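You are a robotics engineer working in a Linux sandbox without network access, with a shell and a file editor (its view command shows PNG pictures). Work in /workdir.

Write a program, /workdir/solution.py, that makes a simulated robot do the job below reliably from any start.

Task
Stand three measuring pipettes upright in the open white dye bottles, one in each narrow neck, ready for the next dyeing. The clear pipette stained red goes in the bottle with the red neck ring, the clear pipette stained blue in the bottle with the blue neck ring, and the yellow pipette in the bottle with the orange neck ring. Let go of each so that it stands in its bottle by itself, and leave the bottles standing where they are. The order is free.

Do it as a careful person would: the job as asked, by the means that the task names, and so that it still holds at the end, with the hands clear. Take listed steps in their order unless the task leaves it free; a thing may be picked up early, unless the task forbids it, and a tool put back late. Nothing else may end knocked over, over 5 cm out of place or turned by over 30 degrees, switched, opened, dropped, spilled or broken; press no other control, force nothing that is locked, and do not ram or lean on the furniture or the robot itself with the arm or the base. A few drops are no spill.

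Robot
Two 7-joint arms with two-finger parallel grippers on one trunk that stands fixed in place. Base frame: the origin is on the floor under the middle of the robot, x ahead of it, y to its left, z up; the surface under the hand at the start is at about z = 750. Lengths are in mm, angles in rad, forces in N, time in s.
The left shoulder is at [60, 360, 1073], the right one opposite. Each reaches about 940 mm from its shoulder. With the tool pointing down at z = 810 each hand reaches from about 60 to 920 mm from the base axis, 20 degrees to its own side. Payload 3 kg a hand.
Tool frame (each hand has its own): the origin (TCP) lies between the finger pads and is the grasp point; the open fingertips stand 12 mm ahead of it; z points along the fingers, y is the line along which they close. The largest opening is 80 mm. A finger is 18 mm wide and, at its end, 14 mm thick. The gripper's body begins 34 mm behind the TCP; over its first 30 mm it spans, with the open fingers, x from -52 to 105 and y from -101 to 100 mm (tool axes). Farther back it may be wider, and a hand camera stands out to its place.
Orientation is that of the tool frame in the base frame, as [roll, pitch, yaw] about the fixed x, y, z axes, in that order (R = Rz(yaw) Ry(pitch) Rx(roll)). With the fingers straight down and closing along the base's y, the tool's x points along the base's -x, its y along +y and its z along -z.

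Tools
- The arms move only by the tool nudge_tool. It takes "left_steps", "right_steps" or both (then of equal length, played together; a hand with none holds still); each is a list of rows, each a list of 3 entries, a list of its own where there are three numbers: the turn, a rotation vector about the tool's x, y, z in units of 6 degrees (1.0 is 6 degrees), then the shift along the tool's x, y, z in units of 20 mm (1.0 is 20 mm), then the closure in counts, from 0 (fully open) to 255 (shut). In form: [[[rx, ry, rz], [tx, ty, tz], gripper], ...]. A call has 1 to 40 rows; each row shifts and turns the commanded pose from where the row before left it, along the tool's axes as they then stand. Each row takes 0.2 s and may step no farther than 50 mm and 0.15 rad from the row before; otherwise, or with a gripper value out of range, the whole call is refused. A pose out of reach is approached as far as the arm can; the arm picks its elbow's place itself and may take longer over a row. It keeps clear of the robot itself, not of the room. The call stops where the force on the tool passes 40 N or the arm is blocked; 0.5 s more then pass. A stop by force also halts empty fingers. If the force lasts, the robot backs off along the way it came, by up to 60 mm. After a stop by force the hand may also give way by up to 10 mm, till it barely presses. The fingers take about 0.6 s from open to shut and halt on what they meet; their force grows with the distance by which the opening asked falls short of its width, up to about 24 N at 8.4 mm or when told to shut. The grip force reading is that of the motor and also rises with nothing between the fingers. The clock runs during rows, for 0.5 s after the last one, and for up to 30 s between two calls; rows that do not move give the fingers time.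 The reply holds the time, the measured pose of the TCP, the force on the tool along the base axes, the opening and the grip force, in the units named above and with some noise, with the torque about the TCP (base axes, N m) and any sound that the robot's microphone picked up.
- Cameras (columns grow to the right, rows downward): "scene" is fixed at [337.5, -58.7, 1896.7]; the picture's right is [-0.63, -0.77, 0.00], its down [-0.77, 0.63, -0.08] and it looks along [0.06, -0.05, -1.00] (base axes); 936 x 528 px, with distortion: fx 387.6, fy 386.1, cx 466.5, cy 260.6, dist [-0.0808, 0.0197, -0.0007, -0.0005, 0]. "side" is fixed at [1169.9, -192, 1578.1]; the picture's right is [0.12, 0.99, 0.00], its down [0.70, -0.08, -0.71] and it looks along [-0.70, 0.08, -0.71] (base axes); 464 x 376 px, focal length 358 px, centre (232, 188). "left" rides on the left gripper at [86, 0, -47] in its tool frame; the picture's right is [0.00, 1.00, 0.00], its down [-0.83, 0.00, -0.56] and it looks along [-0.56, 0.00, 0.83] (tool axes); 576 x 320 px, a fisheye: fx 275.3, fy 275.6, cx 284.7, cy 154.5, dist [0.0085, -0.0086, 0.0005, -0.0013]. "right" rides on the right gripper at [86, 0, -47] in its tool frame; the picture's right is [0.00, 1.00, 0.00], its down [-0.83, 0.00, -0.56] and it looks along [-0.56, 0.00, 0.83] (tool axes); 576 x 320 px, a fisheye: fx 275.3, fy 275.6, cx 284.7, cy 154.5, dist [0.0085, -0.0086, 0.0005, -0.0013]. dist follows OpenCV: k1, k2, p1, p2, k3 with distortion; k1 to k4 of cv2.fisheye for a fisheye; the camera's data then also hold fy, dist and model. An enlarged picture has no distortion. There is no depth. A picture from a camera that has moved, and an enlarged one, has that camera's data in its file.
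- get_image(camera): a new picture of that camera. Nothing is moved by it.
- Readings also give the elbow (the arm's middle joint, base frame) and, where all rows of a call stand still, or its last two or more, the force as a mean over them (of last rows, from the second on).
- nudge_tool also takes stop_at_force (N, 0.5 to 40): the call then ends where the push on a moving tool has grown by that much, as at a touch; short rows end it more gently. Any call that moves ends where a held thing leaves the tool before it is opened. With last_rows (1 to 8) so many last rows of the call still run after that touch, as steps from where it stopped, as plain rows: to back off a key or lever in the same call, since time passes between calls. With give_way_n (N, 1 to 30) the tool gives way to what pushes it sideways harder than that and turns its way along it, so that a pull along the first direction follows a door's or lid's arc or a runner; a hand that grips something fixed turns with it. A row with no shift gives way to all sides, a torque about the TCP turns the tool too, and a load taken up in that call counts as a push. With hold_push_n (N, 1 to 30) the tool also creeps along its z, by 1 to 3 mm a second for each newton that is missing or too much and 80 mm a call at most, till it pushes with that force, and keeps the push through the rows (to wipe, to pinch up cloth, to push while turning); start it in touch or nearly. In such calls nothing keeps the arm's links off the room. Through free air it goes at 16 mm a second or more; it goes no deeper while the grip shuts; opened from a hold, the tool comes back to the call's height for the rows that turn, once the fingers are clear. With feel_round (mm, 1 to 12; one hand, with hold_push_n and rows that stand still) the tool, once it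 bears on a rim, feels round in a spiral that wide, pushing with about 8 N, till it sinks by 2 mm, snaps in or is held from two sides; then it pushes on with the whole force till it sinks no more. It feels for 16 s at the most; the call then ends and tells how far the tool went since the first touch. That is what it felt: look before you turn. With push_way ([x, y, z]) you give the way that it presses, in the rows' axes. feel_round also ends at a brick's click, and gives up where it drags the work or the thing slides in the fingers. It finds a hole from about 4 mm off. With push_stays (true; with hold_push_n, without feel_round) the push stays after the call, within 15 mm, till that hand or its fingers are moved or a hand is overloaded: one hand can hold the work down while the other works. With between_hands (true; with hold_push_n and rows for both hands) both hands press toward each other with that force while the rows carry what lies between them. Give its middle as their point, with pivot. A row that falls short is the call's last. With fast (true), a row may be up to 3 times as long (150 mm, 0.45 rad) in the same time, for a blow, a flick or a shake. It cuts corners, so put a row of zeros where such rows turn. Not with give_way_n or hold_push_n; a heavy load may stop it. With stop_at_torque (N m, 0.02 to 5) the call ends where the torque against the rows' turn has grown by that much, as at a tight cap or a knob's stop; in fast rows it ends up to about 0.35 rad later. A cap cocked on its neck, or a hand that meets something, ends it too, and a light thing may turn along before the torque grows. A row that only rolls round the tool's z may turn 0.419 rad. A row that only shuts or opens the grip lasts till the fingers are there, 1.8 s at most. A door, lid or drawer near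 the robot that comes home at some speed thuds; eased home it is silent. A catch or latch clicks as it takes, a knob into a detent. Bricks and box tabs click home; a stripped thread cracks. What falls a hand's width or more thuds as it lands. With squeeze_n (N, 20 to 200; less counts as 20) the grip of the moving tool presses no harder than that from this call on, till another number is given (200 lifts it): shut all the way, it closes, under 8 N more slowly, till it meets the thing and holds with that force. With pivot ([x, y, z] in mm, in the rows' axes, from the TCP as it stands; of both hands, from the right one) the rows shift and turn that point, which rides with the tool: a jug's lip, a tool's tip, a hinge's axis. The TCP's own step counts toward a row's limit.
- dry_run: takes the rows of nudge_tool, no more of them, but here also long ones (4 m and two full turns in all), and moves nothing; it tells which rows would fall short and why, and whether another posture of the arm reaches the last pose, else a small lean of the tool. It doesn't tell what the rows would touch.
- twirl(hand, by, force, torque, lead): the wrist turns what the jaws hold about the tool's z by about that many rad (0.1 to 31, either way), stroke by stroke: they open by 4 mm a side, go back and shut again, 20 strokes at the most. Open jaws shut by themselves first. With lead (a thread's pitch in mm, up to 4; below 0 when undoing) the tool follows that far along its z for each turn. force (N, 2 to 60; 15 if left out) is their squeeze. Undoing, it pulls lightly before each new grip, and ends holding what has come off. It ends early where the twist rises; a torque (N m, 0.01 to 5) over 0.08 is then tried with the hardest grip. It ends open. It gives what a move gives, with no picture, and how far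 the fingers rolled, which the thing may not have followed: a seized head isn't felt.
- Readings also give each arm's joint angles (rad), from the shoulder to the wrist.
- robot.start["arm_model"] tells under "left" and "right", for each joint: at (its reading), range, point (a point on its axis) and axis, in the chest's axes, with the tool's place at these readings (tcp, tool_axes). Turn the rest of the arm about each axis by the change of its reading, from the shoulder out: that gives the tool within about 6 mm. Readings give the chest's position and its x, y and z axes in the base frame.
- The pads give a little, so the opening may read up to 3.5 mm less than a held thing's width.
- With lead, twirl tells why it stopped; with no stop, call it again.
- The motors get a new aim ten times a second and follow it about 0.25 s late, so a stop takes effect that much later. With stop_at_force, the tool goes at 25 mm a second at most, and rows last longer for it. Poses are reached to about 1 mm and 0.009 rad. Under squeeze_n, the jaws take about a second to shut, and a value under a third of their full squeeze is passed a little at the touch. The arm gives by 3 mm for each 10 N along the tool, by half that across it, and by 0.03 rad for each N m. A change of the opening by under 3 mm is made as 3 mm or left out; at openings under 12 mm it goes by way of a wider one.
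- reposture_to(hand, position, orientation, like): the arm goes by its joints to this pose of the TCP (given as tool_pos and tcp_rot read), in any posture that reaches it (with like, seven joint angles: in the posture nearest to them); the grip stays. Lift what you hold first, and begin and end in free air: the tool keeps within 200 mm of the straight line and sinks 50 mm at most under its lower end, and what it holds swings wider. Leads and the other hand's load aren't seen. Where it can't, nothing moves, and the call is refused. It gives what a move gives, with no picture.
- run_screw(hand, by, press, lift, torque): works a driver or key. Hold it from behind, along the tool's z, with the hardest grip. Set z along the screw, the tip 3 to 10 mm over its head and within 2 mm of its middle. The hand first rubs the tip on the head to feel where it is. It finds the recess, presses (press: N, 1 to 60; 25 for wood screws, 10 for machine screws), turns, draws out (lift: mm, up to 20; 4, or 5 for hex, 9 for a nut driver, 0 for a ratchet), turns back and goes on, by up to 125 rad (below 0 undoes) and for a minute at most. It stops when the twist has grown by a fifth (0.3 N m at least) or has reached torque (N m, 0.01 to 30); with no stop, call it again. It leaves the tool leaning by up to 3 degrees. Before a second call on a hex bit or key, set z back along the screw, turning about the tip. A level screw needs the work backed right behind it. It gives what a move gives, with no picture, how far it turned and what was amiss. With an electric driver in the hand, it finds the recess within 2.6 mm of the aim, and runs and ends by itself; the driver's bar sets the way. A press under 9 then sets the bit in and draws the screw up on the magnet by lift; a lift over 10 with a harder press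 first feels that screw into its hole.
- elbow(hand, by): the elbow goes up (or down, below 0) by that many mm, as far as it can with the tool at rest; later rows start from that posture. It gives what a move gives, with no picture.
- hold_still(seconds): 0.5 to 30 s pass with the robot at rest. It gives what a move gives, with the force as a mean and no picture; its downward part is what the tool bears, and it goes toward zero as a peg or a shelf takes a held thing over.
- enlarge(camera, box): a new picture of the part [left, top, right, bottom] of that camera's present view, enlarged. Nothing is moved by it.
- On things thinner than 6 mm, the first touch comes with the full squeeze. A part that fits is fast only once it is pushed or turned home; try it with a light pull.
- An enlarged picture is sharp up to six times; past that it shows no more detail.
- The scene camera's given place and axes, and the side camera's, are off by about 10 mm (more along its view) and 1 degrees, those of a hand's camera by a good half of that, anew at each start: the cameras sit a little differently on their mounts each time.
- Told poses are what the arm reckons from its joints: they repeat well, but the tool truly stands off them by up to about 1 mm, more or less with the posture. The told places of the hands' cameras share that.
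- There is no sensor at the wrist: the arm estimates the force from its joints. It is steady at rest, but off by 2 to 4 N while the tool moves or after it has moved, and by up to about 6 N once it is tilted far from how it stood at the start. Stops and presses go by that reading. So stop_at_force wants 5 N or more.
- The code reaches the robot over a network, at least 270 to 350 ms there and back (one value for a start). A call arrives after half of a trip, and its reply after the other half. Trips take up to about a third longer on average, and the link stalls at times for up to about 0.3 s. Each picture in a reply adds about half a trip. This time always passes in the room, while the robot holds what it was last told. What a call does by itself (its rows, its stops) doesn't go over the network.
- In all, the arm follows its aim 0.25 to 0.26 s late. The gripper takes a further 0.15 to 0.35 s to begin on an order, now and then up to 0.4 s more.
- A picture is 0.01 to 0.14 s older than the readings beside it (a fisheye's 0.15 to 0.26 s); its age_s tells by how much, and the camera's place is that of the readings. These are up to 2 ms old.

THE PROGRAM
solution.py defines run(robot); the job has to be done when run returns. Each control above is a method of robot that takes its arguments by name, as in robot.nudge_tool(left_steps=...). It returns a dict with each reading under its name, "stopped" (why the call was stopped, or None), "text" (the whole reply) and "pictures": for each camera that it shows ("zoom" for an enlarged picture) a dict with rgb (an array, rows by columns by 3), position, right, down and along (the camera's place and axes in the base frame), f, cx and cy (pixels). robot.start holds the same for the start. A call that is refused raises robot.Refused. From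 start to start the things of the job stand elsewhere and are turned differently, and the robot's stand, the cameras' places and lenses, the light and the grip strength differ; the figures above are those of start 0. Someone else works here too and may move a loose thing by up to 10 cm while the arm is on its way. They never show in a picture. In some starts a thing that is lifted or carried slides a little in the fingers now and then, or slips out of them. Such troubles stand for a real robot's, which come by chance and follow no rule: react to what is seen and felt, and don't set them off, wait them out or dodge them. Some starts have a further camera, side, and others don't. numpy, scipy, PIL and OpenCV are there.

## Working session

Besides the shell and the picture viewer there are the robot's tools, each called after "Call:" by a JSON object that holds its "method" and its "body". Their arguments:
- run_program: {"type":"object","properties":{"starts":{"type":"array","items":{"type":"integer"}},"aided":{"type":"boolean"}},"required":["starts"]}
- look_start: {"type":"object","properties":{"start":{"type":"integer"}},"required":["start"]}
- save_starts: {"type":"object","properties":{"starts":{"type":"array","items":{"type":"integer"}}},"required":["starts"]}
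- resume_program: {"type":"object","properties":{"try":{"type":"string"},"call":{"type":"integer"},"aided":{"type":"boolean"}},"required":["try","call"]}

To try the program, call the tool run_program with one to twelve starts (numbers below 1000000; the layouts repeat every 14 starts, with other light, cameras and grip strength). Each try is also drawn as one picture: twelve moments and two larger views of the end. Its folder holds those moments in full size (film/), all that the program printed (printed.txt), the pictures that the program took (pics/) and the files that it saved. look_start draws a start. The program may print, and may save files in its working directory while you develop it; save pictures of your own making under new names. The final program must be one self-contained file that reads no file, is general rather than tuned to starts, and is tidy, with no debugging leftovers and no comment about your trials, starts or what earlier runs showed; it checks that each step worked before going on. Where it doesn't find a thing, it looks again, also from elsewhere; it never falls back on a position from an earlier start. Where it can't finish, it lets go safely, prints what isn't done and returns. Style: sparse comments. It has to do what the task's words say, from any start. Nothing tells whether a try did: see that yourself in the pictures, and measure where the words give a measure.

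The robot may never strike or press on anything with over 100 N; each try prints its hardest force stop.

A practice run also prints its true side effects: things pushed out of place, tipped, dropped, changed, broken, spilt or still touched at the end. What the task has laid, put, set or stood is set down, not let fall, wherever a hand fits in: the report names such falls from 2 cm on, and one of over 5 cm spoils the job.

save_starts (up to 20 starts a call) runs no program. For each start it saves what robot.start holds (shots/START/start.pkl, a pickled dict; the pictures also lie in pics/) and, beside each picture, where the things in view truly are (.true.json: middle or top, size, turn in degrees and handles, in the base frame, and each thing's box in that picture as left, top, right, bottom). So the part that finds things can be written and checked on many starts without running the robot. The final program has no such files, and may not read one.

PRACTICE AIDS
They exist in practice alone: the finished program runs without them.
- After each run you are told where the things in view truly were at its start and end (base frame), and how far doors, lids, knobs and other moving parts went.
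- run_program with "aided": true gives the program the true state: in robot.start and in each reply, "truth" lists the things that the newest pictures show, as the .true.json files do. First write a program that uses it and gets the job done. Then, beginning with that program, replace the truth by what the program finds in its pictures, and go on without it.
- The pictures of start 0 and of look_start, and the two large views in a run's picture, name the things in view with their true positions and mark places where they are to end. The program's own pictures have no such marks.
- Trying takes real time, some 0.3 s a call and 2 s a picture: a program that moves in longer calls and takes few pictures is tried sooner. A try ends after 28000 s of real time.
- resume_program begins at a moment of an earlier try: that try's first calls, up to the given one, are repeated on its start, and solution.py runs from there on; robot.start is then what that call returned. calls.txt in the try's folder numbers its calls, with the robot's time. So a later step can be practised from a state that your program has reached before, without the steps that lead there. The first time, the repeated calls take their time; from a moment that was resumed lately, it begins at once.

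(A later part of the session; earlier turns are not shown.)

Call:
{"method": "resume_program", "body": {"try": "031_start406", "call": 195, "aided": true}}

```text
start 406: the program ran to its end; ended at 595 s after 22 calls; force stops 0; side effects: none; picture: runs/033_start406/film.png
truly, at the start (base frame, mm): red-stained pipette middle [707.0, -149.0, 801.0], turned 154.0 degrees; dye bottle middle [390.0, -50.0, 808.0], turned 90.0 degrees; blue-stained pipette middle [822.0, -336.0, 800.0], turned 93.0 degrees; dye bottle middle [340.0, -200.0, 808.0], turned 90.0 degrees; yellow pipette middle [316.0, 148.0, 755.0], turned 173.0 degrees; dye bottle middle [370.0, 70.0, 808.0], turned 90.0 degrees; orange-dotted dough ball middle [555.0, -330.0, 774.0], turned 90.0 degrees; split dough ball middle [621.0, -269.0, 774.0], turned 90.0 degrees; orange-flecked dough ball middle [575.0, -418.0, 774.0], turned 90.0 degrees; blue-patched dough ball middle [622.0, -401.0, 775.0], turned 90.0 degrees; plastic bowl middle [510.0, -460.0, 780.0], turned 90.0 degrees; orange and pink dough ball middle [721.0, -231.0, 775.0], turned 90.0 degrees; dented dough ball middle [580.0, -529.0, 776.0], turned 90.0 degrees; blue-striped dough ball middle [726.0, -441.0, 775.0], turned 90.0 degrees; scrap of dried leaf middle [358.0, -368.0, 752.0], turned 90.0 degrees; all-blue dough ball middle [774.0, -333.0, 775.0], turned 90.0 degrees
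truly, at the end (base frame, mm): red-stained pipette middle [391.0, -50.0, 828.0], turned -91.0 degrees; dye bottle middle [390.0, -50.0, 808.0], turned 90.0 degrees; blue-stained pipette middle [338.0, -198.0, 831.0], turned -19.0 degrees; dye bottle middle [340.0, -200.0, 808.0], turned 90.0 degrees; yellow pipette middle [372.0, 75.0, 827.0], turned -108.0 degrees; dye bottle middle [370.0, 70.0, 808.0], turned 90.0 degrees; blue-stained pipette bulb middle [346.0, -205.0, 883.0], slid to -0.0 (shut 0.0, open 6.0); red-stained pipette bulb middle [388.0, -56.0, 882.0], slid to -0.0 (shut 0.0, open 6.0); scrap of dried leaf middle [358.0, -368.0, 752.0], turned 90.0 degrees; yellow pipette bulb middle [368.0, 63.0, 880.0], slid to -0.0 (shut 0.0, open 6.0); orange-dotted dough ball middle [555.0, -330.0, 774.0], turned 90.0 degrees; dark dried chickpea middle [351.0, -471.0, 754.0], turned 90.0 degrees; split dough ball middle [621.0, -269.0, 774.0], turned 90.0 degrees; plastic bowl middle [510.0, -460.0, 780.0], turned 90.0 degrees; orange-flecked dough ball middle [575.0, -418.0, 774.0], turned 90.0 degrees; blue-patched dough ball middle [622.0, -401.0, 775.0], turned 90.0 degrees
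truly, parts that move: yellow pipette bulb slides from 0 (shut) to 6 (open) mm: -0 at the start, -0 to 6 on the way, -0 at the end; spray bottle trigger turns from 0 (shut) to 20 (open) degrees: -0 at the start, -0 to -0 on the way, -0 at the end; red-stained pipette bulb slides from 0 (shut) to 6 (open) mm: -0 at the start, -0 to -0 on the way, -0 at the end; blue-stained pipette bulb slides from 0 (shut) to 6 (open) mm: 6 at the start, -0 to 6 on the way, -0 at the end
held [('pipette', [340.0, -202.0, 832.0], 90, [758.0, 906.0]), ('pipette bulb', [341.0, -200.0, 886.0], None, None)]
  tool 566.8 [337.3, -197.7, 889.1] [-1.3, -1.9, -0.1] 6.7
down 2 [('pipette', [340.0, -202.0, 830.0], 90, [756.0, 904.0]), ('pipette bulb', [341.0, -200.0, 884.0], None, None)]
  tool 568.9 [337.4, -197.8, 888.2] [-1.3, -2.0, -0.1] 6.7
down 3 [('pipette', [340.0, -202.0, 829.0], 90, [755.0, 903.0]), ('pipette bulb', [341.0, -200.0, 883.0], None, None)]
  tool 571.5 [337.4, -197.8, 888.2] [-1.2, -2.0, -0.1] 17.7
open 17 [('pipette', [338.0, -198.0, 830.0], 101, [756.0, 904.0]), ('pipette bulb', [346.0, -205.0, 883.0], None, None)]
wait [('pipette', [338.0, -198.0, 831.0], 101, [757.0, 904.0]), ('pipette bulb', [346.0, -205.0, 883.0], None, None)]
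wait [('pipette', [338.0, -198.0, 831.0], 101, [757.0, 904.0]), ('pipette bulb', [346.0, -205.0, 883.0], None, None)]
wait [('pipette', [338.0, -198.0, 831.0], 101, [757.0, 904.0]), ('pipette bulb', [346.0, -205.0, 883.0], None, None)]
  tool 581.2 [337.4, -197.8, 888.2] [-1.3, -2.0, -0.1] 48.7
open 48 [('pipette', [338.0, -198.0, 831.0], 101, [757.0, 904.0]), ('pipette bulb', [346.0, -205.0, 883.0], None, None)]
wait [('pipette', [338.0, -198.0, 831.0], 101, [757.0, 904.0]), ('pipette bulb', [346.0, -205.0, 883.0], None, None)]
wait [('pipette', [338.0, -198.0, 831.0], 101, [757.0, 904.0]), ('pipette bulb', [346.0, -205.0, 883.0], None, None)]
wait [('pipette', [338.0, -198.0, 831.0], 101, [757.0, 904.0]), ('pipette bulb', [346.0, -205.0, 883.0], None, None)]
```

```bash
cd /workdir && ./build.sh final && cat src/35_calib.py src/40_find.py src/42_bottles.py
```

```text
# ---------------------------------------------------------------- calibration

Landmarks = collections.namedtuple("Landmarks", "camera told told_axes rays looks")


def distinct_spots(image, mask, count=1000, tile=300, overlap=20):
    """The strongest small blobs, searched tile by tile to save memory."""
    sift, found = cv2.SIFT_create(contrastThreshold=0.008, edgeThreshold=6), {}
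    for y, x in itertools.product(*(range(0, size, tile) for size in image.shape)):
        window = np.s_[y:y + tile + 2 * overlap, x:x + tile + 2 * overlap]
        for spot in sift.detect(image[window], mask[window]) if mask[window].any() else ():
            if spot.size < 12 and overlap <= min(spot.pt) and max(spot.pt) < tile + overlap:
                found[spot.pt[0] + x, spot.pt[1] + y] = spot
    strongest = sorted(found, key=lambda place: -found[place].response)[:count]
    return [cv2.KeyPoint(*place, found[place].size, 0) for place in strongest]


def landmarks(view):
    """Rays to the picture's distinct spots, and how these look from above."""
    level, cell = TABLE + 15, 0.8
    bounds = view.footprint(level)
    grey = cv2.cvtColor(np.sqrt(view.raw / np.float32(255)), cv2.COLOR_RGB2GRAY)
    flat = (255 * view.flatten(grey, bounds, level, cell)).astype(np.uint8)
    mask = cv2.erode(view.flatten(view.seen, bounds, level, cell), np.ones((15, 15), np.uint8))
    spots = distinct_spots(flat, mask)
    if not spots:
        return np.zeros((0, 3)), np.zeros((0, 128), np.float32)
    spots, looks = cv2.SIFT_create().compute(flat, spots)
    points = np.array([(*(bounds[:2] + cell * (np.array(spot.pt) - 0.25)), level) for spot in spots])
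    return view.rays(view.project(points)), unit(np.sqrt(looks)).astype(np.float32)


def meet(a, ray_a, b, ray_b):
    """Where two rays pass closest, and by how much they miss."""
    normal = np.cross(ray_a, ray_b)
    size = np.maximum((normal ** 2).sum(-1), 1e-9)
    along = (np.cross(b - a, ray_b) * normal).sum(-1) / size
    miss = ((b - a) * normal).sum(-1) / np.sqrt(size)
    return a + along[..., None] * ray_a + 0.5 * miss[..., None] * unit(normal), miss


class Calibration:
    """Fits how the cameras truly sit, so that rays to the same spot meet."""

    SPREAD = np.array([5.0] * 3 + [0.008] * 3)

    def __init__(self, cameras):
        self.cameras = cameras
        self.marks, self.matches = [], {}

    def add(self, views):
        known = len(self.marks)
        self.marks += [Landmarks(view.camera, view.told, view.told_axes, *landmarks(view)) for view in views]
        pairs = [(i, j) for j in range(known, len(self.marks)) for i in range(j)
                 if np.linalg.norm(self.marks[i].told - self.marks[j].told) > 50]
        for gate in (4.0,) if all(view.camera.error.any() for view in views) else (22.0, 4.0):
            self.matches.update({pair: self.match(*pair, gate) for pair in pairs})
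            self.solve(gate)
        for view in views:
            view.settle()

    def sight_lines(self, index, spots):
        marks = self.marks[index]
        position, axes = marks.camera.corrected(marks.told, marks.told_axes)
        return position, marks.rays[spots] @ axes.T

    def match(self, i, j, gate):
        rays_a, rays_b = self.marks[i].rays, self.marks[j].rays
        likeness = self.marks[i].looks @ self.marks[j].looks.T
        a, b = np.nonzero(likeness > 0.88)
        order = np.argsort(-likeness[a, b])
        a, b = a[order], b[order]
        point, miss = meet(*self.sight_lines(i, a), *self.sight_lines(j, b))
        keep = (np.abs(miss) < gate) & (np.abs(point[:, 2] - TABLE - 40) < 55 + 2 * gate)
        a, b = a[keep], b[keep]
        best = np.intersect1d(np.unique(a, return_index=True)[1], np.unique(b, return_index=True)[1])[:80]
        return np.column_stack([np.full(len(best), i), rays_a[a[best]], np.full(len(best), j), rays_b[b[best]]])

    def solve(self, gate):
        groups = [rows for rows in self.matches.values() if len(rows) >= 10]
        if len(groups) < 6:
            raise Setback("the pictures have too little in common to calibrate the cameras")
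        rows = np.vstack(groups)
        share = np.concatenate([np.full(len(group), 4 / (len(group) + 20)) for group in groups])
        owner = [self.cameras.index(marks.camera) for marks in self.marks]
        told, told_axes = np.array([m.told for m in self.marks]), np.array([m.told_axes for m in self.marks])

        def crossings(x):
            error = (x.reshape(-1, 6) * self.SPREAD)[owner]
            position = told + np.einsum("nij,nj->ni", told_axes, error[:, :3])
            axes = told_axes @ turn(error[:, 3:])
            ends = [(position[i], np.einsum("nij,nj->ni", axes[i], rays))
                    for i, rays in ((rows[:, 0].astype(int), rows[:, 1:4]), (rows[:, 4].astype(int), rows[:, 5:]))]
            points, miss = meet(*ends[0], *ends[1])
            return np.concatenate([miss, points[:, 2] - TABLE - 0.5])

        x = np.concatenate([camera.error / self.SPREAD for camera in self.cameras])
        for scale in np.geomspace(gate / 2, 1.0, 8):
            misses = crossings(x)
            slopes = np.column_stack([crossings(x + 1e-3 * e) - misses for e in np.eye(len(x))]) / 1e-3
            meets, lies = 1 / (1 + (misses.reshape(2, -1) / [[scale], [2 * scale]]) ** 2)
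            weights = np.concatenate([share * meets, 0.03 * share * meets * lies ** 2])
            x -= np.linalg.solve(slopes.T * weights @ slopes + np.eye(len(x)), slopes.T * weights @ misses + x)
        for camera, error in zip(self.cameras, x.reshape(-1, 6) * self.SPREAD):
            camera.error = error


def balance_colours(camera, views):
    """Set the camera's gains so that what is nearly grey comes out grey."""
    pixels = np.vstack([view.raw[::4, ::4].reshape(-1, 3) for view in views]) + 1.0
    pixels = pixels[(pixels.min(1) > 35) & (pixels.max(1) < 245)]
    tint = np.log(pixels) - np.log(pixels).mean(1, keepdims=True)
    cast = np.zeros(3)
    for reach in (0.25, 0.15, 0.1):
        cast = np.median(tint[np.linalg.norm(tint - cast, axis=1) < reach], axis=0)
    camera.gains = np.exp(-cast)


# ---------------------------------------------------------------- finding the pipettes

def pipette_outline(step):
    """Rows of (place along the axis, radius, angle of the outward normal from the side towards the bulb's end)."""
    u = np.arange(-HALF + 2, CAP, step)
    lean = -np.arctan((radius_at(u + 1) - radius_at(u - 1)) / 2)
    side = np.column_stack([u - radius_at(u) * np.tan(lean), radius_at(u) / np.cos(lean), lean])
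    cap = grid([CAP], [HALF - CAP], np.linspace(0.3, np.pi - 0.3, int(25 / step) + 2))
    return np.vstack([side, side * [1, 1, -1] + [0, 0, np.pi], cap])


def pipette_template(step):
    """The outline with weights, and with negative ones beside and beyond it, where a mere streak has edges too."""
    own = pipette_outline(step)
    own = own[own[:, 0] > -45]
    weights = np.select([own[:, 0] == CAP, own[:, 0] > BULB_FROM], [2.5, 1.0], 0.35)
    weights /= weights.sum()
    beyond = grid(np.arange(78, 98, step), [6.8], [0, np.pi])
    return (np.vstack([own, own + [0, 3.5, 0], beyond]),
            np.concatenate([weights, -0.25 * weights, np.full(len(beyond), -0.3 / len(beyond))]))


OUTLINE = pipette_outline(2.0)


def edge_support(view, points, tangents, blur):
    """How well the picture's edges run along these bits of outline; blur is in mm."""
    pixels = view.project(points)
    dx, dy = np.moveaxis(view.project(points + tangents) - pixels, -1, 0)
    field = pick(view.edges(np.clip(blur / view.pixel_size(points.reshape(-1, 3)[0]), 0, 12)), pixels) / FULL_EDGE
    along = (field[..., 0] * (dy * dy - dx * dx) - field[..., 1] * 2 * dx * dy) / (dx * dx + dy * dy + 1e-9)
    return np.maximum(along, 0)


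def silhouette(eye, middles, axes, outline):
    u, radius, angle = outline.T[:, None, :, None]
    centres = middles[:, None] + u * axes[:, None]
    side = unit(np.cross(axes, middles - eye))[:, None]
    ahead = np.cross(unit(centres - eye), side)
    return (centres + radius * (np.cos(angle) * side + np.sin(angle) * ahead),
            np.cos(angle) * ahead - np.sin(angle) * side)


def rod_support(views, middles, axes, outline, blur):
    """For each pose and each bit of outline, the support summed over the views."""
    batches = [(middles[i:i + 500], axes[i:i + 500]) for i in range(0, len(middles), 500)]
    return np.vstack([sum(edge_support(view, *silhouette(view.position, *batch, outline), blur) for view in views)
                      for batch in batches])


def climb(score, spread, rounds=7, count=80):
    """Maximise a score of small offsets by sampling round the best so far."""
    random = np.random.default_rng(1)
    middle, shape = np.zeros(len(spread)), np.diag(np.square(spread))
    for _ in range(rounds):
        tries = random.multivariate_normal(middle, shape, count)
        tries[0] = middle
        elite = tries[np.argsort(-score(tries))[:count // 8]]
        shape = 0.3 * shape + 0.7 * (elite - middle).T @ (elite - middle) / len(elite)
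        middle = elite.mean(0)
    return middle


def rate_rod(views, rod, outline=OUTLINE):
    """The share of the outline's visible part that lies on edges."""
    shown = sum(view.shows(rod.at(outline[:, 0])).sum() for view in views)
    support = rod_support(views, rod.middle[None], rod.axis[None], outline, 0.0).sum()
    return support / max(shown, 0.75 * len(outline) * min(len(views), 2))


def fit_rod(views, rod, stages=((2.5, 1.5), (0.8, 0.4)), outline=OUTLINE):
    """Move a pipette's pose till its outline lies on the edges in all views; stages are (reach, blur)."""
    weights = np.where(outline[:, 0] == CAP, 2.5, 1.0)
    for reach, blur in stages:
        sides = np.array(across(rod.axis))

        def poses(x):
            return rod.middle + x[:, :2] @ sides + x[:, 2:3] * rod.axis, unit(rod.axis + x[:, 3:] @ sides / 50)

        best = climb(lambda x: rod_support(views, *poses(x), outline, blur) @ weights, np.full(5, reach))
        rod = Rod(*(part[0] for part in poses(best[None])))
    rod.score = rate_rod(views, rod, outline)
    return rod


def stray(view, rod, outline):
    """How far aside one picture shows the ends of this part of the pipette; infinite where it does not show."""
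    side = unit(np.cross(rod.axis, rod.middle - view.position))
    low, high = outline[:, 0].min(), outline[:, 0].max()
    first, last = grid(*[np.arange(-12, 12.1, 0.75)] * 2).T
    slope, off = (last - first) / (high - low), np.maximum(np.abs(first), np.abs(last))
    middles, axes = rod.middle + np.outer(first - slope * low, side), unit(rod.axis + np.outer(slope, side))
    best = (rod_support([view], middles, axes, outline, 0.5).mean(1) * (1 - 0.02 * off)).argmax()
    seen = fit_rod([view], Rod(middles[best], axes[best]), ((0.5, 0.3),), outline)
    return off[best] if seen.score > 0.22 else np.inf


def bulb_sightings(views, count=10):
    """For each view the likeliest bulb ends, as a point and a direction on a level plane."""
    size, level = 640, TABLE + 45
    corners, spectra = [], []
    for view in views:
        sight = view.rays(np.array([view.raw.shape[1::-1]]) / 2)[0] @ view.axes.T
        corner = (view.position + sight * (level - view.position[2]) / sight[2])[:2] - size / 2
        bounds = np.concatenate([corner, corner + size + 0.5])
        mask = cv2.erode(view.flatten(view.seen, bounds, level, 1.0), np.ones((7, 7), np.uint8))
        field = edge_field(view.flatten(view.rgb, bounds, level, 1.0)) * mask[..., None]
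        corners.append(corner)
        spectra.append(fft.rfft2(field.transpose(2, 0, 1) / np.float32(FULL_EDGE)))
    outline, weights = pipette_template(2.0)
    u, radius, lean = outline.T
    shape = np.column_stack([u - CAP + radius * np.sin(lean), radius * np.cos(lean)])
    angles = rad(np.arange(0, 360, 4))
    bests, ways = (np.zeros((len(views), size, size), kind) for kind in (np.float32, np.uint8))
    for index, angle in enumerate(angles):
        x, y = np.rint(shape @ turn([0, 0, angle])[:2, :2].T).astype(int).T
        template = np.zeros((2, size, size), np.float32)
        for channel, wave in zip(template, (np.cos, np.sin)):
            np.add.at(channel, (-y, -x), -weights * wave(2 * (angle - lean)))
        template = fft.rfft2(template)
        for spectrum, best, way in zip(spectra, bests, ways):
            match = fft.irfft2((spectrum * template).sum(0))
            way[match > best] = index
            np.maximum(best, match, out=best)
    return [(view, np.array([corner[0] + x, corner[1] + y, level]), heading(angles[way[y, x]]))
            for view, corner, best, way in zip(views, corners, bests, ways) for x, y in peaks(best, 21, 0.15, count)]


def find_rods(views, near=None):
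    """Everything in the views that is shaped like a pipette, the best first."""
    outline, weights = pipette_template(5.0)

    def witnesses_of(end, way):
        return [view for view in views if view.shows(np.array([end, end - 40 * way])).all()] or views[:1]

    def best_of(witnesses, ends, axes, blur):
        ends, axes = np.broadcast_arrays(np.atleast_2d(ends), axes)
        middles = ends - CAP * axes
        support = rod_support(witnesses, middles, axes, outline, blur) @ weights / max(len(witnesses), 2)
        best = (support - (middles[:, 2] - HALF * axes[:, 2] < TABLE - 8)).argmax()
        return Rod(middles[best], axes[best], support[best])

    def distinct(rods, count):
        kept = []
        for rod in sorted(rods, key=lambda rod: -rod.score):
            if all(np.linalg.norm(rod.at(CAP) - other.at(CAP)) > 8 for other in kept):
                kept.append(rod)
        return [(rod, witnesses_of(rod.at(CAP), rod.axis)) for rod in kept[:count]]

    def swivelled(rod, witnesses, step, pivots, blur):
        swerve, rise, pivot = grid(rad(step * np.arange(-20, 21)), rad(np.arange(-12, 43, 2 * step)), pivots).T
        axes = heading(np.arctan2(rod.axis[1], rod.axis[0]) + swerve, rise)
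        return best_of(witnesses, rod.at(pivot) + (CAP - pivot)[:, None] * axes, axes, blur)

    def refined(rod, witnesses):
        rod = fit_rod(witnesses, rod, ((2.5, 1.2), (0.8, 0.4)), OUTLINE[OUTLINE[:, 0] > BULB_FROM])
        rod = fit_rod(witnesses, swivelled(rod, witnesses, 1.1, (CAP, CAP - 7), 0.6), ((1.0, 0.6), (0.6, 0.4)))
        return best_of(witnesses, rod.at(CAP), rod.axis, 0.0)

    rods = []
    for view, point, way in bulb_sightings(views):
        if near is None or np.linalg.norm(point[:2] - near[:2]) < 200:
            sight, z = unit(point - view.position), TABLE + np.arange(4, 100, 2.0)[:, None]
            rods.append(best_of(witnesses_of(point, way), point + sight * (z - point[2]) / sight[2], way, 1.2))
    rods = [swivelled(*seen, 2.4, (CAP, CAP - 7, BULB), 1.2) for seen in distinct(rods, 60)]
    rods = [refined(*seen) for seen in distinct(rods, 20)]
    return [rod for rod, _ in distinct(rods, 20)]


def hue_of(rgb):
    """Hue in degrees, and the spread between the channels."""
    r, g, b = np.moveaxis(rgb, -1, 0)
    return np.degrees(np.arctan2(np.sqrt(3) * (g - b), 2 * r - g - b)), np.ptp(rgb, axis=-1)


def has_hue(rgb, window, least):
    hue, spread = hue_of(rgb)
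    return ((hue - window[0]) % 360 < window[1] - window[0]) & (spread > least)


def stains(views, rod):
    """For each colour how well it fits the pipette: yellow all over, or red or blue on the stem alone."""
    u, offset = np.meshgrid(np.r_[-62:-14, 42:66], (-1.2, 0, 1.2))
    fits = []
    for view in views:
        side = unit(np.cross(rod.axis, rod.middle - view.position))
        shown = view.shows(rod.at(u))
        stem, bulb = shown & (u < 0), shown & (u > 0)
        if stem.sum() > 60 and bulb.sum() > 20:
            inner = view.colours(rod.at(u) + offset[..., None] * side)
            beside = [view.colours(rod.at(u) + (sign * (radius_at(u) + 3))[..., None] * side) for sign in (-1, 1)]
            own = inner - 0.5 * np.array(beside)
            red, blue, yellow = (has_hue(own, window, 0.15 * inner.max(-1)).all(0) for window in STAIN_HUES.values())
            fits.append([red[stem].mean() - red[bulb].mean(), blue[stem].mean() - blue[bulb].mean(),
                         min(yellow[stem].mean(), yellow[bulb].mean())])
    return dict(zip(STAIN_HUES, np.percentile(fits, 65, axis=0) if fits else np.zeros(3)))


def stained(views, rods, colour):
    """Those that may be the pipette of this colour, scored by shape and stain together, the likeliest first."""
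    rated = [(rod, stains(views, rod)) for rod in rods if rod.score > 0.25]
    rods = [Rod(rod.middle, rod.axis, rod.score + 0.3 * fits[colour])
            for rod, fits in rated if fits[colour] >= max(0.15, *fits.values())]
    return sorted(rods, key=lambda rod: -rod.score)


# ---------------------------------------------------------------- finding the bottles

def bottle_outline():
    """Rows of (radius, depth under the rim, azimuth from the side that faces the eye, whether it runs upright)."""
    whole, near = rad(np.arange(0, 360, 12)), rad(np.arange(-90, 91, 10))
    flanks = rad([-90, 90])
    return np.vstack([grid([BORE], [0.3], whole, [0]), grid([NECK], [0], near + np.pi, [0]),
                      grid([NECK], [RING_DROP], near, [0]), grid([RING], [RING_DROP + 2], near, [0]),
                      grid([NECK], (3, 6, 9), flanks, [1]), grid([BODY], np.arange(SHOULDER_DROP, 90, 8), flanks, [1])])


BOTTLE_OUTLINE = bottle_outline()


def facing(view, rim):
    return np.arctan2(view.position[1] - rim[..., 1], view.position[0] - rim[..., 0])


def bottle_support(views, rims, blur):
    """For each place of the rim, the share of the bottle's outline that lies on edges."""
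    radius, drop, azimuth, upright = BOTTLE_OUTLINE.T[..., None]
    support = 0.0
    for view in views:
        outward = heading(azimuth[:, 0] + facing(view, rims)[:, None])
        points = rims[:, None] + radius * outward - drop * UP
        support += edge_support(view, points, np.where(upright, UP, np.cross(UP, outward)), blur).mean(1)
    return support / len(views)


def ring_colours(views, rim):
    """For each colour the share of the neck ring that has it, with white above and below."""
    shares = []
    for view in views:
        outward = heading(facing(view, rim) + rad(np.arange(-45, 46, 5)))
        neck, ring, shoulder = (view.colours(rim + radius * outward - drop * UP) for radius, drop in
                                ((NECK, 4), ((NECK + RING) / 2, RING_DROP + 0.7), (BODY - 1.5, SHOULDER_DROP - 7)))
        white = np.all([(np.ptp(rgb, axis=1) < 0.35 * rgb.max(1)) & (rgb.min(1) > 50) for rgb in (neck, shoulder)], 0)
        shares.append([(white & has_hue(ring, window, 0.4 * ring.max(1))).mean() for window in RING_HUES.values()])
    return dict(zip(RING_HUES, np.mean(shares, 0)))


def fit_bottle(views, rim, reach=2.0):
    """The rim's middle near that place, and how well the outline fits there."""
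    for spread, blur in ((reach, 1.0), (0.6, 0.4)):
        spreads = [spread, spread, 0.7 * (len(views) > 1)]
        rim = rim + climb(lambda x: bottle_support(views, rim + x, blur), spreads, 6, 64)
    return rim, bottle_support(views, rim[None], 0.0)[0]


def find_bottles(views):
    """For each pipette, the rim of its bottle."""
    level, cell = TABLE + BOTTLE_HEIGHT, 0.8
    x, y = (np.indices((41, 41))[::-1] - 20) * cell
    band = np.exp(-((np.hypot(x, y) - (BORE + NECK) / 2) / 1.2) ** 2)
    template = np.dstack([x * x - y * y, 2 * x * y]) * (band / (x * x + y * y + 1e-9) / band.sum())[..., None]
    found = {}
    for view in views:
        bounds = view.footprint(level)
        field = edge_field(view.flatten(view.rgb, bounds, level, cell)) / np.float32(FULL_EDGE)
        for peak in peaks(cv2.matchTemplate(field, template.astype(np.float32), cv2.TM_CCORR), 15, 0.2, 6):
            guess = np.append(bounds[:2] + cell * (peak + 20), level)
            witnesses = [other for other in views if other.shows(guess - grid((-12, 12), (-12, 12), (0, 25))).all()]
            if len(witnesses) < 2 or any(np.linalg.norm(guess - rim) < 8 for rim, _ in found.values()):
                continue
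            rim, support = fit_bottle(witnesses, guess, 3.0)
            for colour, share in ring_colours(witnesses, rim).items():
                if share > 0.3 and support > 0.25 and share + support > found.get(colour, (None, 0))[1]:
                    found[colour] = rim, share + support
    return {colour: rim for colour, (rim, _) in found.items()}
```

```bash
cd /workdir && cat src/43_held.py src/44_relief.py src/50_terrain.py src/60_motion.py; python -m pyflakes solution.py 2>&1 | head; grep -nE "open\(|pickle|truth|np\.load|imread" solution.py
```

```text
# ---------------------------------------------------------------- a pipette in the fingers or in a bottle

def free_part(outline, load):
    """The rows of an outline that the fingers neither hide nor squeeze."""
    u, pinch = outline[:, 0], load.place_of(np.zeros(3))
    return outline[(np.abs(u - pinch) > 15) & ((pinch < BULB_FROM) | (u < BULB_FROM - 6))]


def fit_load(views, arm):
    """The pose in the tool frame of the pipette that the hand holds, searched round the one expected."""
    load = arm.load
    pinch, square = load.place_of(np.zeros(3)), unit(np.cross([0.0, 1.0, 0.0], load.axis))
    outline = free_part(pipette_outline(5.0), load)
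    pitch, yaw, lift, shift = grid(rad(np.arange(-30, 31, 1.5)), rad(np.arange(-9, 10, 1.5)),
                                   np.arange(-8, 9, 2), (-2.5, 0, 2.5)).T[..., None]
    axes = unit(load.axis + np.tan(pitch) * square + np.tan(yaw) * [0, 1, 0])
    middles = load.at(pinch) * [1, 0, 1] + lift * square + shift * [0, 1, 0] - pinch * axes
    doubt = (0.25 * np.abs(pitch) + 0.5 * np.abs(yaw) + 0.008 * np.abs(lift))[:, 0]

    def support(middles, axes, outline, blur):
        return rod_support(views, arm.p + middles @ arm.R.T, axes @ arm.R.T, outline, blur).mean(1)

    best = (support(middles, axes, outline, 1.2) * (1 - doubt)).argmax()
    outline, slides = free_part(OUTLINE, load), np.arange(-30, 31.0)[:, None]
    middles, axes = middles[best] + slides * axes[best], np.tile(axes[best], (len(slides), 1))
    best = (support(middles, axes, outline, 0.8) * (1 - 0.003 * np.abs(slides[:, 0]))).argmax()
    rod = Rod(middles[best], axes[best]).from_tool(arm.p, arm.R)
    return fit_rod(views, rod, ((1.2, 0.8), (0.6, 0.4)), outline).to_tool(arm.p, arm.R)


def fit_standing(views, rim):
    """The best fit of a pipette that leans in the bottle, by its bulb above the rim."""
    outline = OUTLINE[OUTLINE[:, 0] > BOTTLE_DEPTH - HALF + 2]
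    x, y, lean_x, lean_y, z = grid(*[np.arange(-6, 7, 1.5)] * 2, *[np.linspace(-0.2, 0.2, 5)] * 2, (-1, 2, 5, 8)).T
    axes = unit(np.column_stack([lean_x, lean_y, np.ones(len(x))]))
    middles = rim + np.column_stack([x, y, z]) + (HALF - BOTTLE_DEPTH) * axes
    best = (rod_support(views, middles, axes, outline, 0.8) @ np.where(outline[:, 0] == CAP, 2.5, 1.0)).argmax()
    return fit_rod(views, Rod(middles[best], axes[best]), ((0.8, 0.4),), outline)


# ---------------------------------------------------------------- heights from several pictures

def smooth_choice(cost, step=0.06, jump=0.7):
    """The cheapest level for each cell, where neighbours prefer to agree (semi-global matching)."""
    total = np.zeros_like(cost)
    for source, target in ((cost, total), (cost.transpose(1, 0, 2), total.transpose(1, 0, 2))):
        for way in (1, -1):
            running = np.zeros_like(source[0])
            for row, sums in zip(source[::way], target[::way]):
                running -= running.min(1, keepdims=True)
                padded = np.pad(running, ((0, 0), (1, 1)), constant_values=jump)
                running = row + np.minimum(np.minimum(running, jump), np.minimum(padded[:, 2:], padded[:, :-2]) + step)
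                sums += running
    return total.argmin(2)


def appearance(view, hidden):
    """Half-size channels to compare: two tints, brightness and fine detail; zero where a thing is to be ignored."""
    seen = view.seen.copy()
    for rod in hidden:
        for u in np.arange(-HALF, HALF, 2.0):
            radius = (radius_at(u) + 2.5) / view.pixel_size(rod.at(u))
            cv2.circle(seen, tuple(int(v) for v in np.rint(view.project(rod.at(u)))), int(radius) + 2, 0, -1)
    weight = seen[..., None].astype(np.float32)

    def blurred(image, sigma):
        total = cv2.GaussianBlur(weight, (0, 0), sigma)[..., None] + 1e-6
        return cv2.GaussianBlur(image * weight, (0, 0), sigma) / total

    tone, broad = (blurred(np.log(view.rgb + 25), sigma)[::2, ::2] for sigma in (1.2, 4.2))
    light, detail = tone.mean(2), (tone - broad).mean(2)
    look = np.dstack([2.0 * (tone[..., 0] - tone[..., 1]), 2.0 * (tone[..., 2] - tone[..., 1]),
                      0.7 * light, 0.3 * detail / (np.abs(detail) + 0.04)])
    return (look + 10) * weight[::2, ::2]


def surface_heights(view, others, looks):
    """For each pixel of a view the height of what it shows, and whether another view sees that too."""
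    levels = np.concatenate([1060 - 1 / np.linspace(1 / 1060, 1 / 315, 24), TABLE + np.arange(0, 124, 3.0)])
    own, double = looks[view], np.diag([2.0, 2.0, 1.0])
    costs, shared = (np.zeros(own.shape[:2] + levels.shape, kind) for kind in (np.float32, bool))
    for i, z in enumerate(levels):
        to_plane = np.linalg.inv(view.homography(z)) @ double
        flats = [warp(looks[other], np.linalg.inv(double) @ other.homography(z) @ to_plane, own.shape[1::-1])
                 for other in others]
        gaps = [cv2.transform(cv2.absdiff(flat, own), np.ones((1, 4))) for flat in flats]
        gaps = [np.where(gap > 8, np.float32(0.4), np.minimum(gap, 0.8)) * (own[..., 0] > 5) for gap in gaps]
        gaps = np.sort([cv2.blur(gap, (3, 3)) for gap in gaps], 0)
        costs[..., i] = gaps[:2].mean(0) + 1e-4 * max(z - TABLE, 0)
        shared[..., i] = np.any([flat[..., 0] > 5 for flat in flats], 0)
    choice = smooth_choice(costs)
    known = np.take_along_axis(shared, choice[..., None], 2)[..., 0] & (own[..., 0] > 5)
    return cv2.medianBlur(levels[choice].astype(np.float32), 3), known


def neighbours(view, views):
    """The views that share the most of the table with this one."""
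    bounds = view.footprint(TABLE)
    own = view.flatten(view.seen, bounds, TABLE, 10)
    others = [other for other in views if np.linalg.norm(other.position - view.position) > 50]
    return sorted(others, key=lambda other: -int((own & other.flatten(other.seen, bounds, TABLE, 10)).sum()))[:4]


def relief(views, bounds, cell, hidden):
    """For each cell of these bounds the height above which the views see free air; not a number if they don't."""
    looks = {view: appearance(view, hidden) for view in views}
    depths = []
    for view in views:
        heights, known = surface_heights(view, neighbours(view, views), looks)
        depths.append(cv2.resize((2000 - heights) * known, view.seen.shape[::-1], interpolation=cv2.INTER_NEAREST))
    result, air = TABLE, 0.0
    x, y = np.meshgrid(np.arange(bounds[0], bounds[2], cell), np.arange(bounds[1], bounds[3], cell))
    for z in TABLE + np.arange(0, 127, 2.0):
        free, solid = np.zeros((2, *x.shape), np.uint8)
        for view, depth in zip(views, depths):
            below = view.flatten(depth, bounds, z, cell) - float(2000 - z)
            free += below > 1.5
            solid += np.abs(below) <= 2.5
        standing = (free == 0) & (air < 8) | (solid > 0) & (free < 2) & (air < 8) & (z < TABLE + 62)
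        filled = standing | (solid > 1) & (free <= solid) & (air < 56)
        for rod in hidden:
            offsets = np.dstack([x, y, np.full(x.shape, z)]) - rod.middle
            along = np.clip(offsets @ rod.axis, -HALF, HALF)
            filled &= np.linalg.norm(offsets - along[..., None] * rod.axis, axis=2) > radius_at(along) + 7
        air = np.where(filled, 0.0, air + 2.0 * (free > 1))
        result = np.where(filled, z, result)
    result = cv2.morphologyEx(cv2.medianBlur(result.astype(np.float32), 3), cv2.MORPH_CLOSE, disc(4))
    witnesses = np.min([sum(view.flatten(view.seen, bounds, level, cell) for view in views)
                        for level in (TABLE, TABLE + 60)], 0)
    return np.where((witnesses > 1) & (result < z), result - 1.5, np.nan)


# ---------------------------------------------------------------- what stands on the table

class Terrain:
    """Heights over the table. What has not been measured counts as cluttered, more so far from the work."""

    CELL = 2.0
    ORIGIN = np.array([0.0, -900.0])
    SHAPE = (900, 650)

    def __init__(self):
        self.y, self.x = np.indices(self.SHAPE) * self.CELL + self.ORIGIN[::-1, None, None]
        self.measured = np.full(self.SHAPE, np.nan, np.float32)
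        self.bottles, self.filled, self.work = {}, set(), []
        self.spread = {}

    def changed(self):
        self.spread = {}

    def mark(self, colour, filled):
        self.filled = self.filled | {colour} if filled else self.filled - {colour}
        self.changed()

    def cells(self, points):
        cells = np.rint((np.asarray(points)[..., :2] - self.ORIGIN) / self.CELL).astype(int)
        cells = np.clip(cells, 0, np.array(self.SHAPE[::-1]) - 1)
        return cells[..., 1], cells[..., 0]

    def measure(self, views, middle, reach, hidden=()):
        """Take over new heights round the middle; farther out, where fewer views meet, they may only lower old ones."""
        rows, columns = self.cells([middle[:2] - reach, middle[:2] + reach])
        bounds = (self.ORIGIN + self.CELL * np.column_stack([columns, rows])).ravel()
        window, heights = (slice(*rows), slice(*columns)), relief(views, bounds, self.CELL, hidden)
        fresh = (np.hypot(self.x - middle[0], self.y - middle[1])[window] < 0.8 * reach) & ~np.isnan(heights)
        self.measured[window] = np.where(fresh, heights, np.fmin(heights, self.measured[window]))
        self.changed()

    def leave_out(self, rod):
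        """Put in the pipette's place what lies on either side of it, and level the ground that it lies on."""
        side, width = across(rod.axis)[0], 11.0
        offsets = np.dstack([self.x - rod.middle[0], self.y - rod.middle[1]])
        u, v = offsets @ rod.axis[:2] / (rod.axis[:2] @ rod.axis[:2]), offsets @ side[:2]
        ground = min(rod.at(BULB)[2] - radius_at(BULB), TABLE + 4)
        self.measured[(self.measured < ground + 5.5) & (np.hypot(u, v) < 200)] = ground
        strip = (np.abs(u) < HALF + 10) & (np.abs(v) < width)
        u, share = u[strip], 0.5 + 0.5 * v[strip] / width
        left, right = (self.measured[self.cells(rod.at(u) + sign * width * side)] for sign in (1, -1))
        under = np.maximum(rod.at(u)[:, 2] - radius_at(u), ground)
        beside = np.minimum(share * left + (1 - share) * right, self.measured[strip])
        self.measured[strip] = np.where(np.abs(v[strip]) < 8, np.fmin(beside, under), beside)
        self.changed()

    def heights(self, reach):
        """The highest thing within that reach of each cell."""
        if reach not in self.spread:
            cells = round(reach / self.CELL)
            self.spread[reach] = cv2.dilate(self.heights(0), disc(cells)) if reach else self.compose()
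        return self.spread[reach]

    def compose(self):
        away = np.full(self.SHAPE, np.inf)
        for point in self.work + list(self.bottles.values()):
            away = np.minimum(away, np.hypot(self.x - point[0], self.y - point[1]))
        heights = TABLE + np.interp(away, (130, 170, 240, 300), (60, 120, 120, 265))
        heights = np.where(np.isnan(self.measured), heights, self.measured)
        for colour, rim in self.bottles.items():
            r = np.hypot(self.x - rim[0], self.y - rim[1])
            shape = rim[2] - np.interp(r, (NECK, NECK + 1, RING + 1, BODY + 1), (0, 15, 17, SHOULDER_DROP - 6))
            heights = np.where(r < BODY + 1, shape, heights)
            heights[r < BODY + 9] = np.minimum(heights, shape)[r < BODY + 9]
            if colour in self.filled:
                heights[r < BODY] = rim[2] + 2 * HALF - BOTTLE_DEPTH + 6
        return heights.astype(np.float32)

    def clearance(self, points, reach):
        return points[..., 2] - self.heights(reach)[self.cells(points)]


# ---------------------------------------------------------------- moving and looking

class Body:
    """Both arms with their cameras; every move is checked against the terrain and the other arm."""

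    def __init__(self, robot):
        self.robot = robot
        self.arms = {side: Arm(robot.start, side) for side in SIDES}
        self.cameras = {side: Camera(robot.start["pictures"][side], self.arms[side]) for side in SIDES}
        self.terrain = Terrain()
        self.random = np.random.default_rng(0)

    def other(self, arm):
        return self.arms[OTHER[arm.side]]

    def call(self, control, **arguments):
        try:
            reply = getattr(self.robot, control)(**arguments)
        except self.robot.Refused as refusal:
            raise NoWay(f"{control} was refused: {refusal}") from None
        for arm in self.arms.values():
            arm.read(reply)
        return reply

    def nudge(self, arm, steps, **options):
        closure = int(round(255 * (1 - arm.opening / 80)))
        rows = [[[float(v) for v in spin / rad(6)], [float(v) for v in shift / 20], closure] for spin, shift in steps]
        return self.call("nudge_tool", **{arm.side + "_steps": rows}, **options)

    def slide(self, arm, p, R=None, step=30.0, touch=None):
        """Move the tool in a straight line; says whether it got there."""
        R = arm.R if R is None else R
        spin, shift = Rotation.from_matrix(arm.R.T @ R).as_rotvec(), arm.R.T @ (p - arm.p)
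        count = min(int(max(np.linalg.norm(shift) / step, np.linalg.norm(spin) / 0.1)) + 1, 40)
        steps = [(spin / count, turn(-spin * i / count) @ shift / count) for i in range(count)]
        reply = self.nudge(arm, steps, **({"stop_at_force": touch} if touch else {}))
        return not reply["stopped"] and np.linalg.norm(arm.p - p) < 4

    def grip(self, arm, opening):
        arm.opening = opening
        still = [(np.zeros(3), np.zeros(3))]
        self.nudge(arm, still * (6 if opening == 0 else 2), squeeze_n=SQUEEZE)

    def room(self, arm, q, other_q=None):
        """The least clearance that postures leave for a move through free air, above where a bottle might stand."""
        other = self.other(arm)
        centres, radii = arm.balls(q, with_load=True)
        over_bottles = centres[..., 2] - TABLE - BOTTLE_HEIGHT
        above = np.minimum(self.terrain.clearance(centres, 50), over_bottles) - radii
        above[:, LOAD:] = np.minimum(self.terrain.clearance(centres, 16), over_bottles)[:, LOAD:]
        gap = arms_gap(arm, q, other, other.q if other_q is None else other_q)
        return np.min([above[:, FOREARM:].min(1), own_gap(arm, q), gap - 10], axis=0)

    def link_room(self, arm, q):
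        """The least clearance of the forearm and wrist, for postures with the hand down among the things."""
        centres, radii = arm.balls(q)
        return (self.terrain.clearance(centres, 50) - radii)[:, FOREARM:HAND].min(1)

    def skin_room(self, p, R, skin, reach):
        return self.terrain.clearance(place(p, R, skin), reach).min(1)

    def postures(self, arm, p, R):
        """For each pose the most comfortable posture and its cost, infinite where there is none."""
        seeds = arm.seeds(p, R)
        count = seeds.shape[1]
        q, arrived = arm.inverse(np.repeat(p, count, 0), np.repeat(R, count, 0), seeds.reshape(-1, 7))
        cost = np.where(arrived & (own_gap(arm, q) > 0), arm.strain(q) + 0.08 * np.abs(q - arm.q).sum(1), np.inf)
        best = cost.reshape(-1, count).argmin(1) + count * np.arange(len(p))
        return q[best], cost[best]

    def route(self, arm, goal):
        """Postures that lead to the goal by straight joint moves, or None."""
        start_room, goal_room = self.room(arm, np.array([arm.q, goal]))

        def free(a, b):
            q = np.linspace(a, b, int(np.abs(b - a).max() / 0.04) + 2)
            need = np.minimum(15.0, np.minimum(start_room - 3 + 60 * np.abs(q - arm.q).max(1),
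                                               goal_room - 3 + 60 * np.abs(q - goal).max(1)))
            return (self.room(arm, q) >= need).all()

        def detour(spread):
            share = self.random.uniform(0.1, 0.9, (300, 1))
            vias = share * arm.q + (1 - share) * goal + self.random.normal([0, -0.2, 0, 0, 0, 0, 0], spread, (300, 7))
            vias = np.clip(vias, arm.low + 0.2, arm.high - 0.2)
            vias = vias[(self.room(arm, vias) > 30) & (vias[:, 3] > 0.8)]
            vias = vias[np.argsort(np.linalg.norm(vias - arm.q, axis=1) + np.linalg.norm(vias - goal, axis=1))][:60]
            firsts = [via for via in vias if free(arm.q, via)]
            for via in firsts:
                if free(via, goal):
                    return [via, goal]
            lasts = [via for via in vias if free(via, goal)]
            return next(([a, b, goal] for a in firsts[:8] for b in lasts[:8] if free(a, b)), None)

        return [goal] if free(arm.q, goal) else detour(0.35) or detour(0.6)

    def swing(self, arm, goal):
        """Go to a posture through free air, in legs short enough to stay near a straight line."""
        route = self.route(arm, goal)
        if route is None:
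            raise NoWay(f"the {arm.side} arm has no free way")
        for posture in route:
            start = arm.q
            for legs in range(1, 6):
                path = arm.forward(np.linspace(start, posture, 8 * legs + 1))[0]
                bows = [path[i:i + 9] - np.linspace(path[i], path[i + 8], 9) for i in range(0, 8 * legs, 8)]
                if np.linalg.norm(bows, axis=-1).max() < 100 and np.min(bows, (0, 1))[2] > -30:
                    break
            for q in np.linspace(start, posture, legs + 1)[1:]:
                p, R = arm.forward(q)[:2]
                reply = self.call("reposture_to", hand=arm.side, position=p[0].tolist(), like=q.tolist(),
                                  orientation=Rotation.from_matrix(R[0]).as_euler("xyz").tolist())
                if reply["stopped"]:
                    raise Setback(f"the {arm.side} arm was stopped: {reply['stopped']}")

    def go(self, arm, p, R, extra=0.0, reserved=()):
        """Go to the cheapest of these poses that has room, also for postures reserved for the other arm."""
        q, cost = self.postures(arm, p, R)
        for other_q in (self.other(arm).q, *reserved):
            cost[self.room(arm, q, other_q) < 10] = np.inf
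        for i in np.argsort(cost + extra)[:min(np.isfinite(cost).sum(), 6)]:
            with contextlib.suppress(NoWay):
                self.swing(arm, q[i])
                return True
        return False

    def standoff(self, arm, p, R, q, way):
        """The nearest posture with free air round it, straight along that way from the pose; or None."""
        distances = np.arange(0, 261, 20.0)
        postures, arrived = arm.inverse(p + distances[:, None] * way, R, np.tile(q, (len(distances), 1)))
        good = np.minimum.accumulate(arrived) & (self.room(arm, postures) > 14)
        return postures[good.argmax()] if good.any() else None

    def withdraw(self, arm, way=UP):
        """Slide out into free air."""
        if self.room(arm, arm.q[None])[0] < 8:
            posture = self.standoff(arm, arm.p, arm.R, arm.q, way)
            self.slide(arm, arm.p + 60 * way if posture is None else arm.forward(posture)[0][0], step=20.0)

    def park(self, arm):
        spots = arm.shoulder + grid((330, 400), np.sign(arm.shoulder[1]) * np.array([180, 110]), (170, 240))
        if np.linalg.norm(spots - arm.p, axis=1).min() > 20:
            self.go(arm, spots, np.tile(np.diag([-1.0, 1.0, -1.0]), (len(spots), 1, 1)), 0.2 * np.arange(len(spots)))

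    def camera_poses(self, arm, target, eyes, spins):
        """Tool poses that put the camera at each eye, facing the target, for each spin about the line of sight."""
        camera = self.cameras[arm.side]
        eyes, spins = np.repeat(eyes, len(spins), 0), np.tile(spins, len(eyes))
        along = unit(target - eyes)
        right = unit(np.cross(heading(spins) - 0.5 * along * [0, 0, 1], along))
        R = np.stack([right, np.cross(along, right), along], -1) @ turn([rad(-6), 0, 0]) @ camera.axes.T
        return eyes - R @ camera.offset, R

    def look_from(self, arm, target, eyes, extra, spins=rad(np.arange(0, 360, 30)), reserved=()):
        """Bring the camera to the cheapest of these eyes; says whether there was one."""
        if arm.opening < 80:
            self.grip(arm, 80.0)
        p, R = self.camera_poses(arm, target, eyes, spins)
        return len(eyes) > 0 and self.go(arm, p, R, np.repeat(extra, len(spins)), reserved)

    def snap(self, arm, points, margin=0.0):
        camera = self.cameras[arm.side]
        reply = self.robot.enlarge(camera=arm.side, box=camera.box_round(arm, points, margin))
        return View(reply["pictures"]["zoom"], camera, (arm.p, arm.R), arm.width)
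python3.13: No module named pyflakes
```

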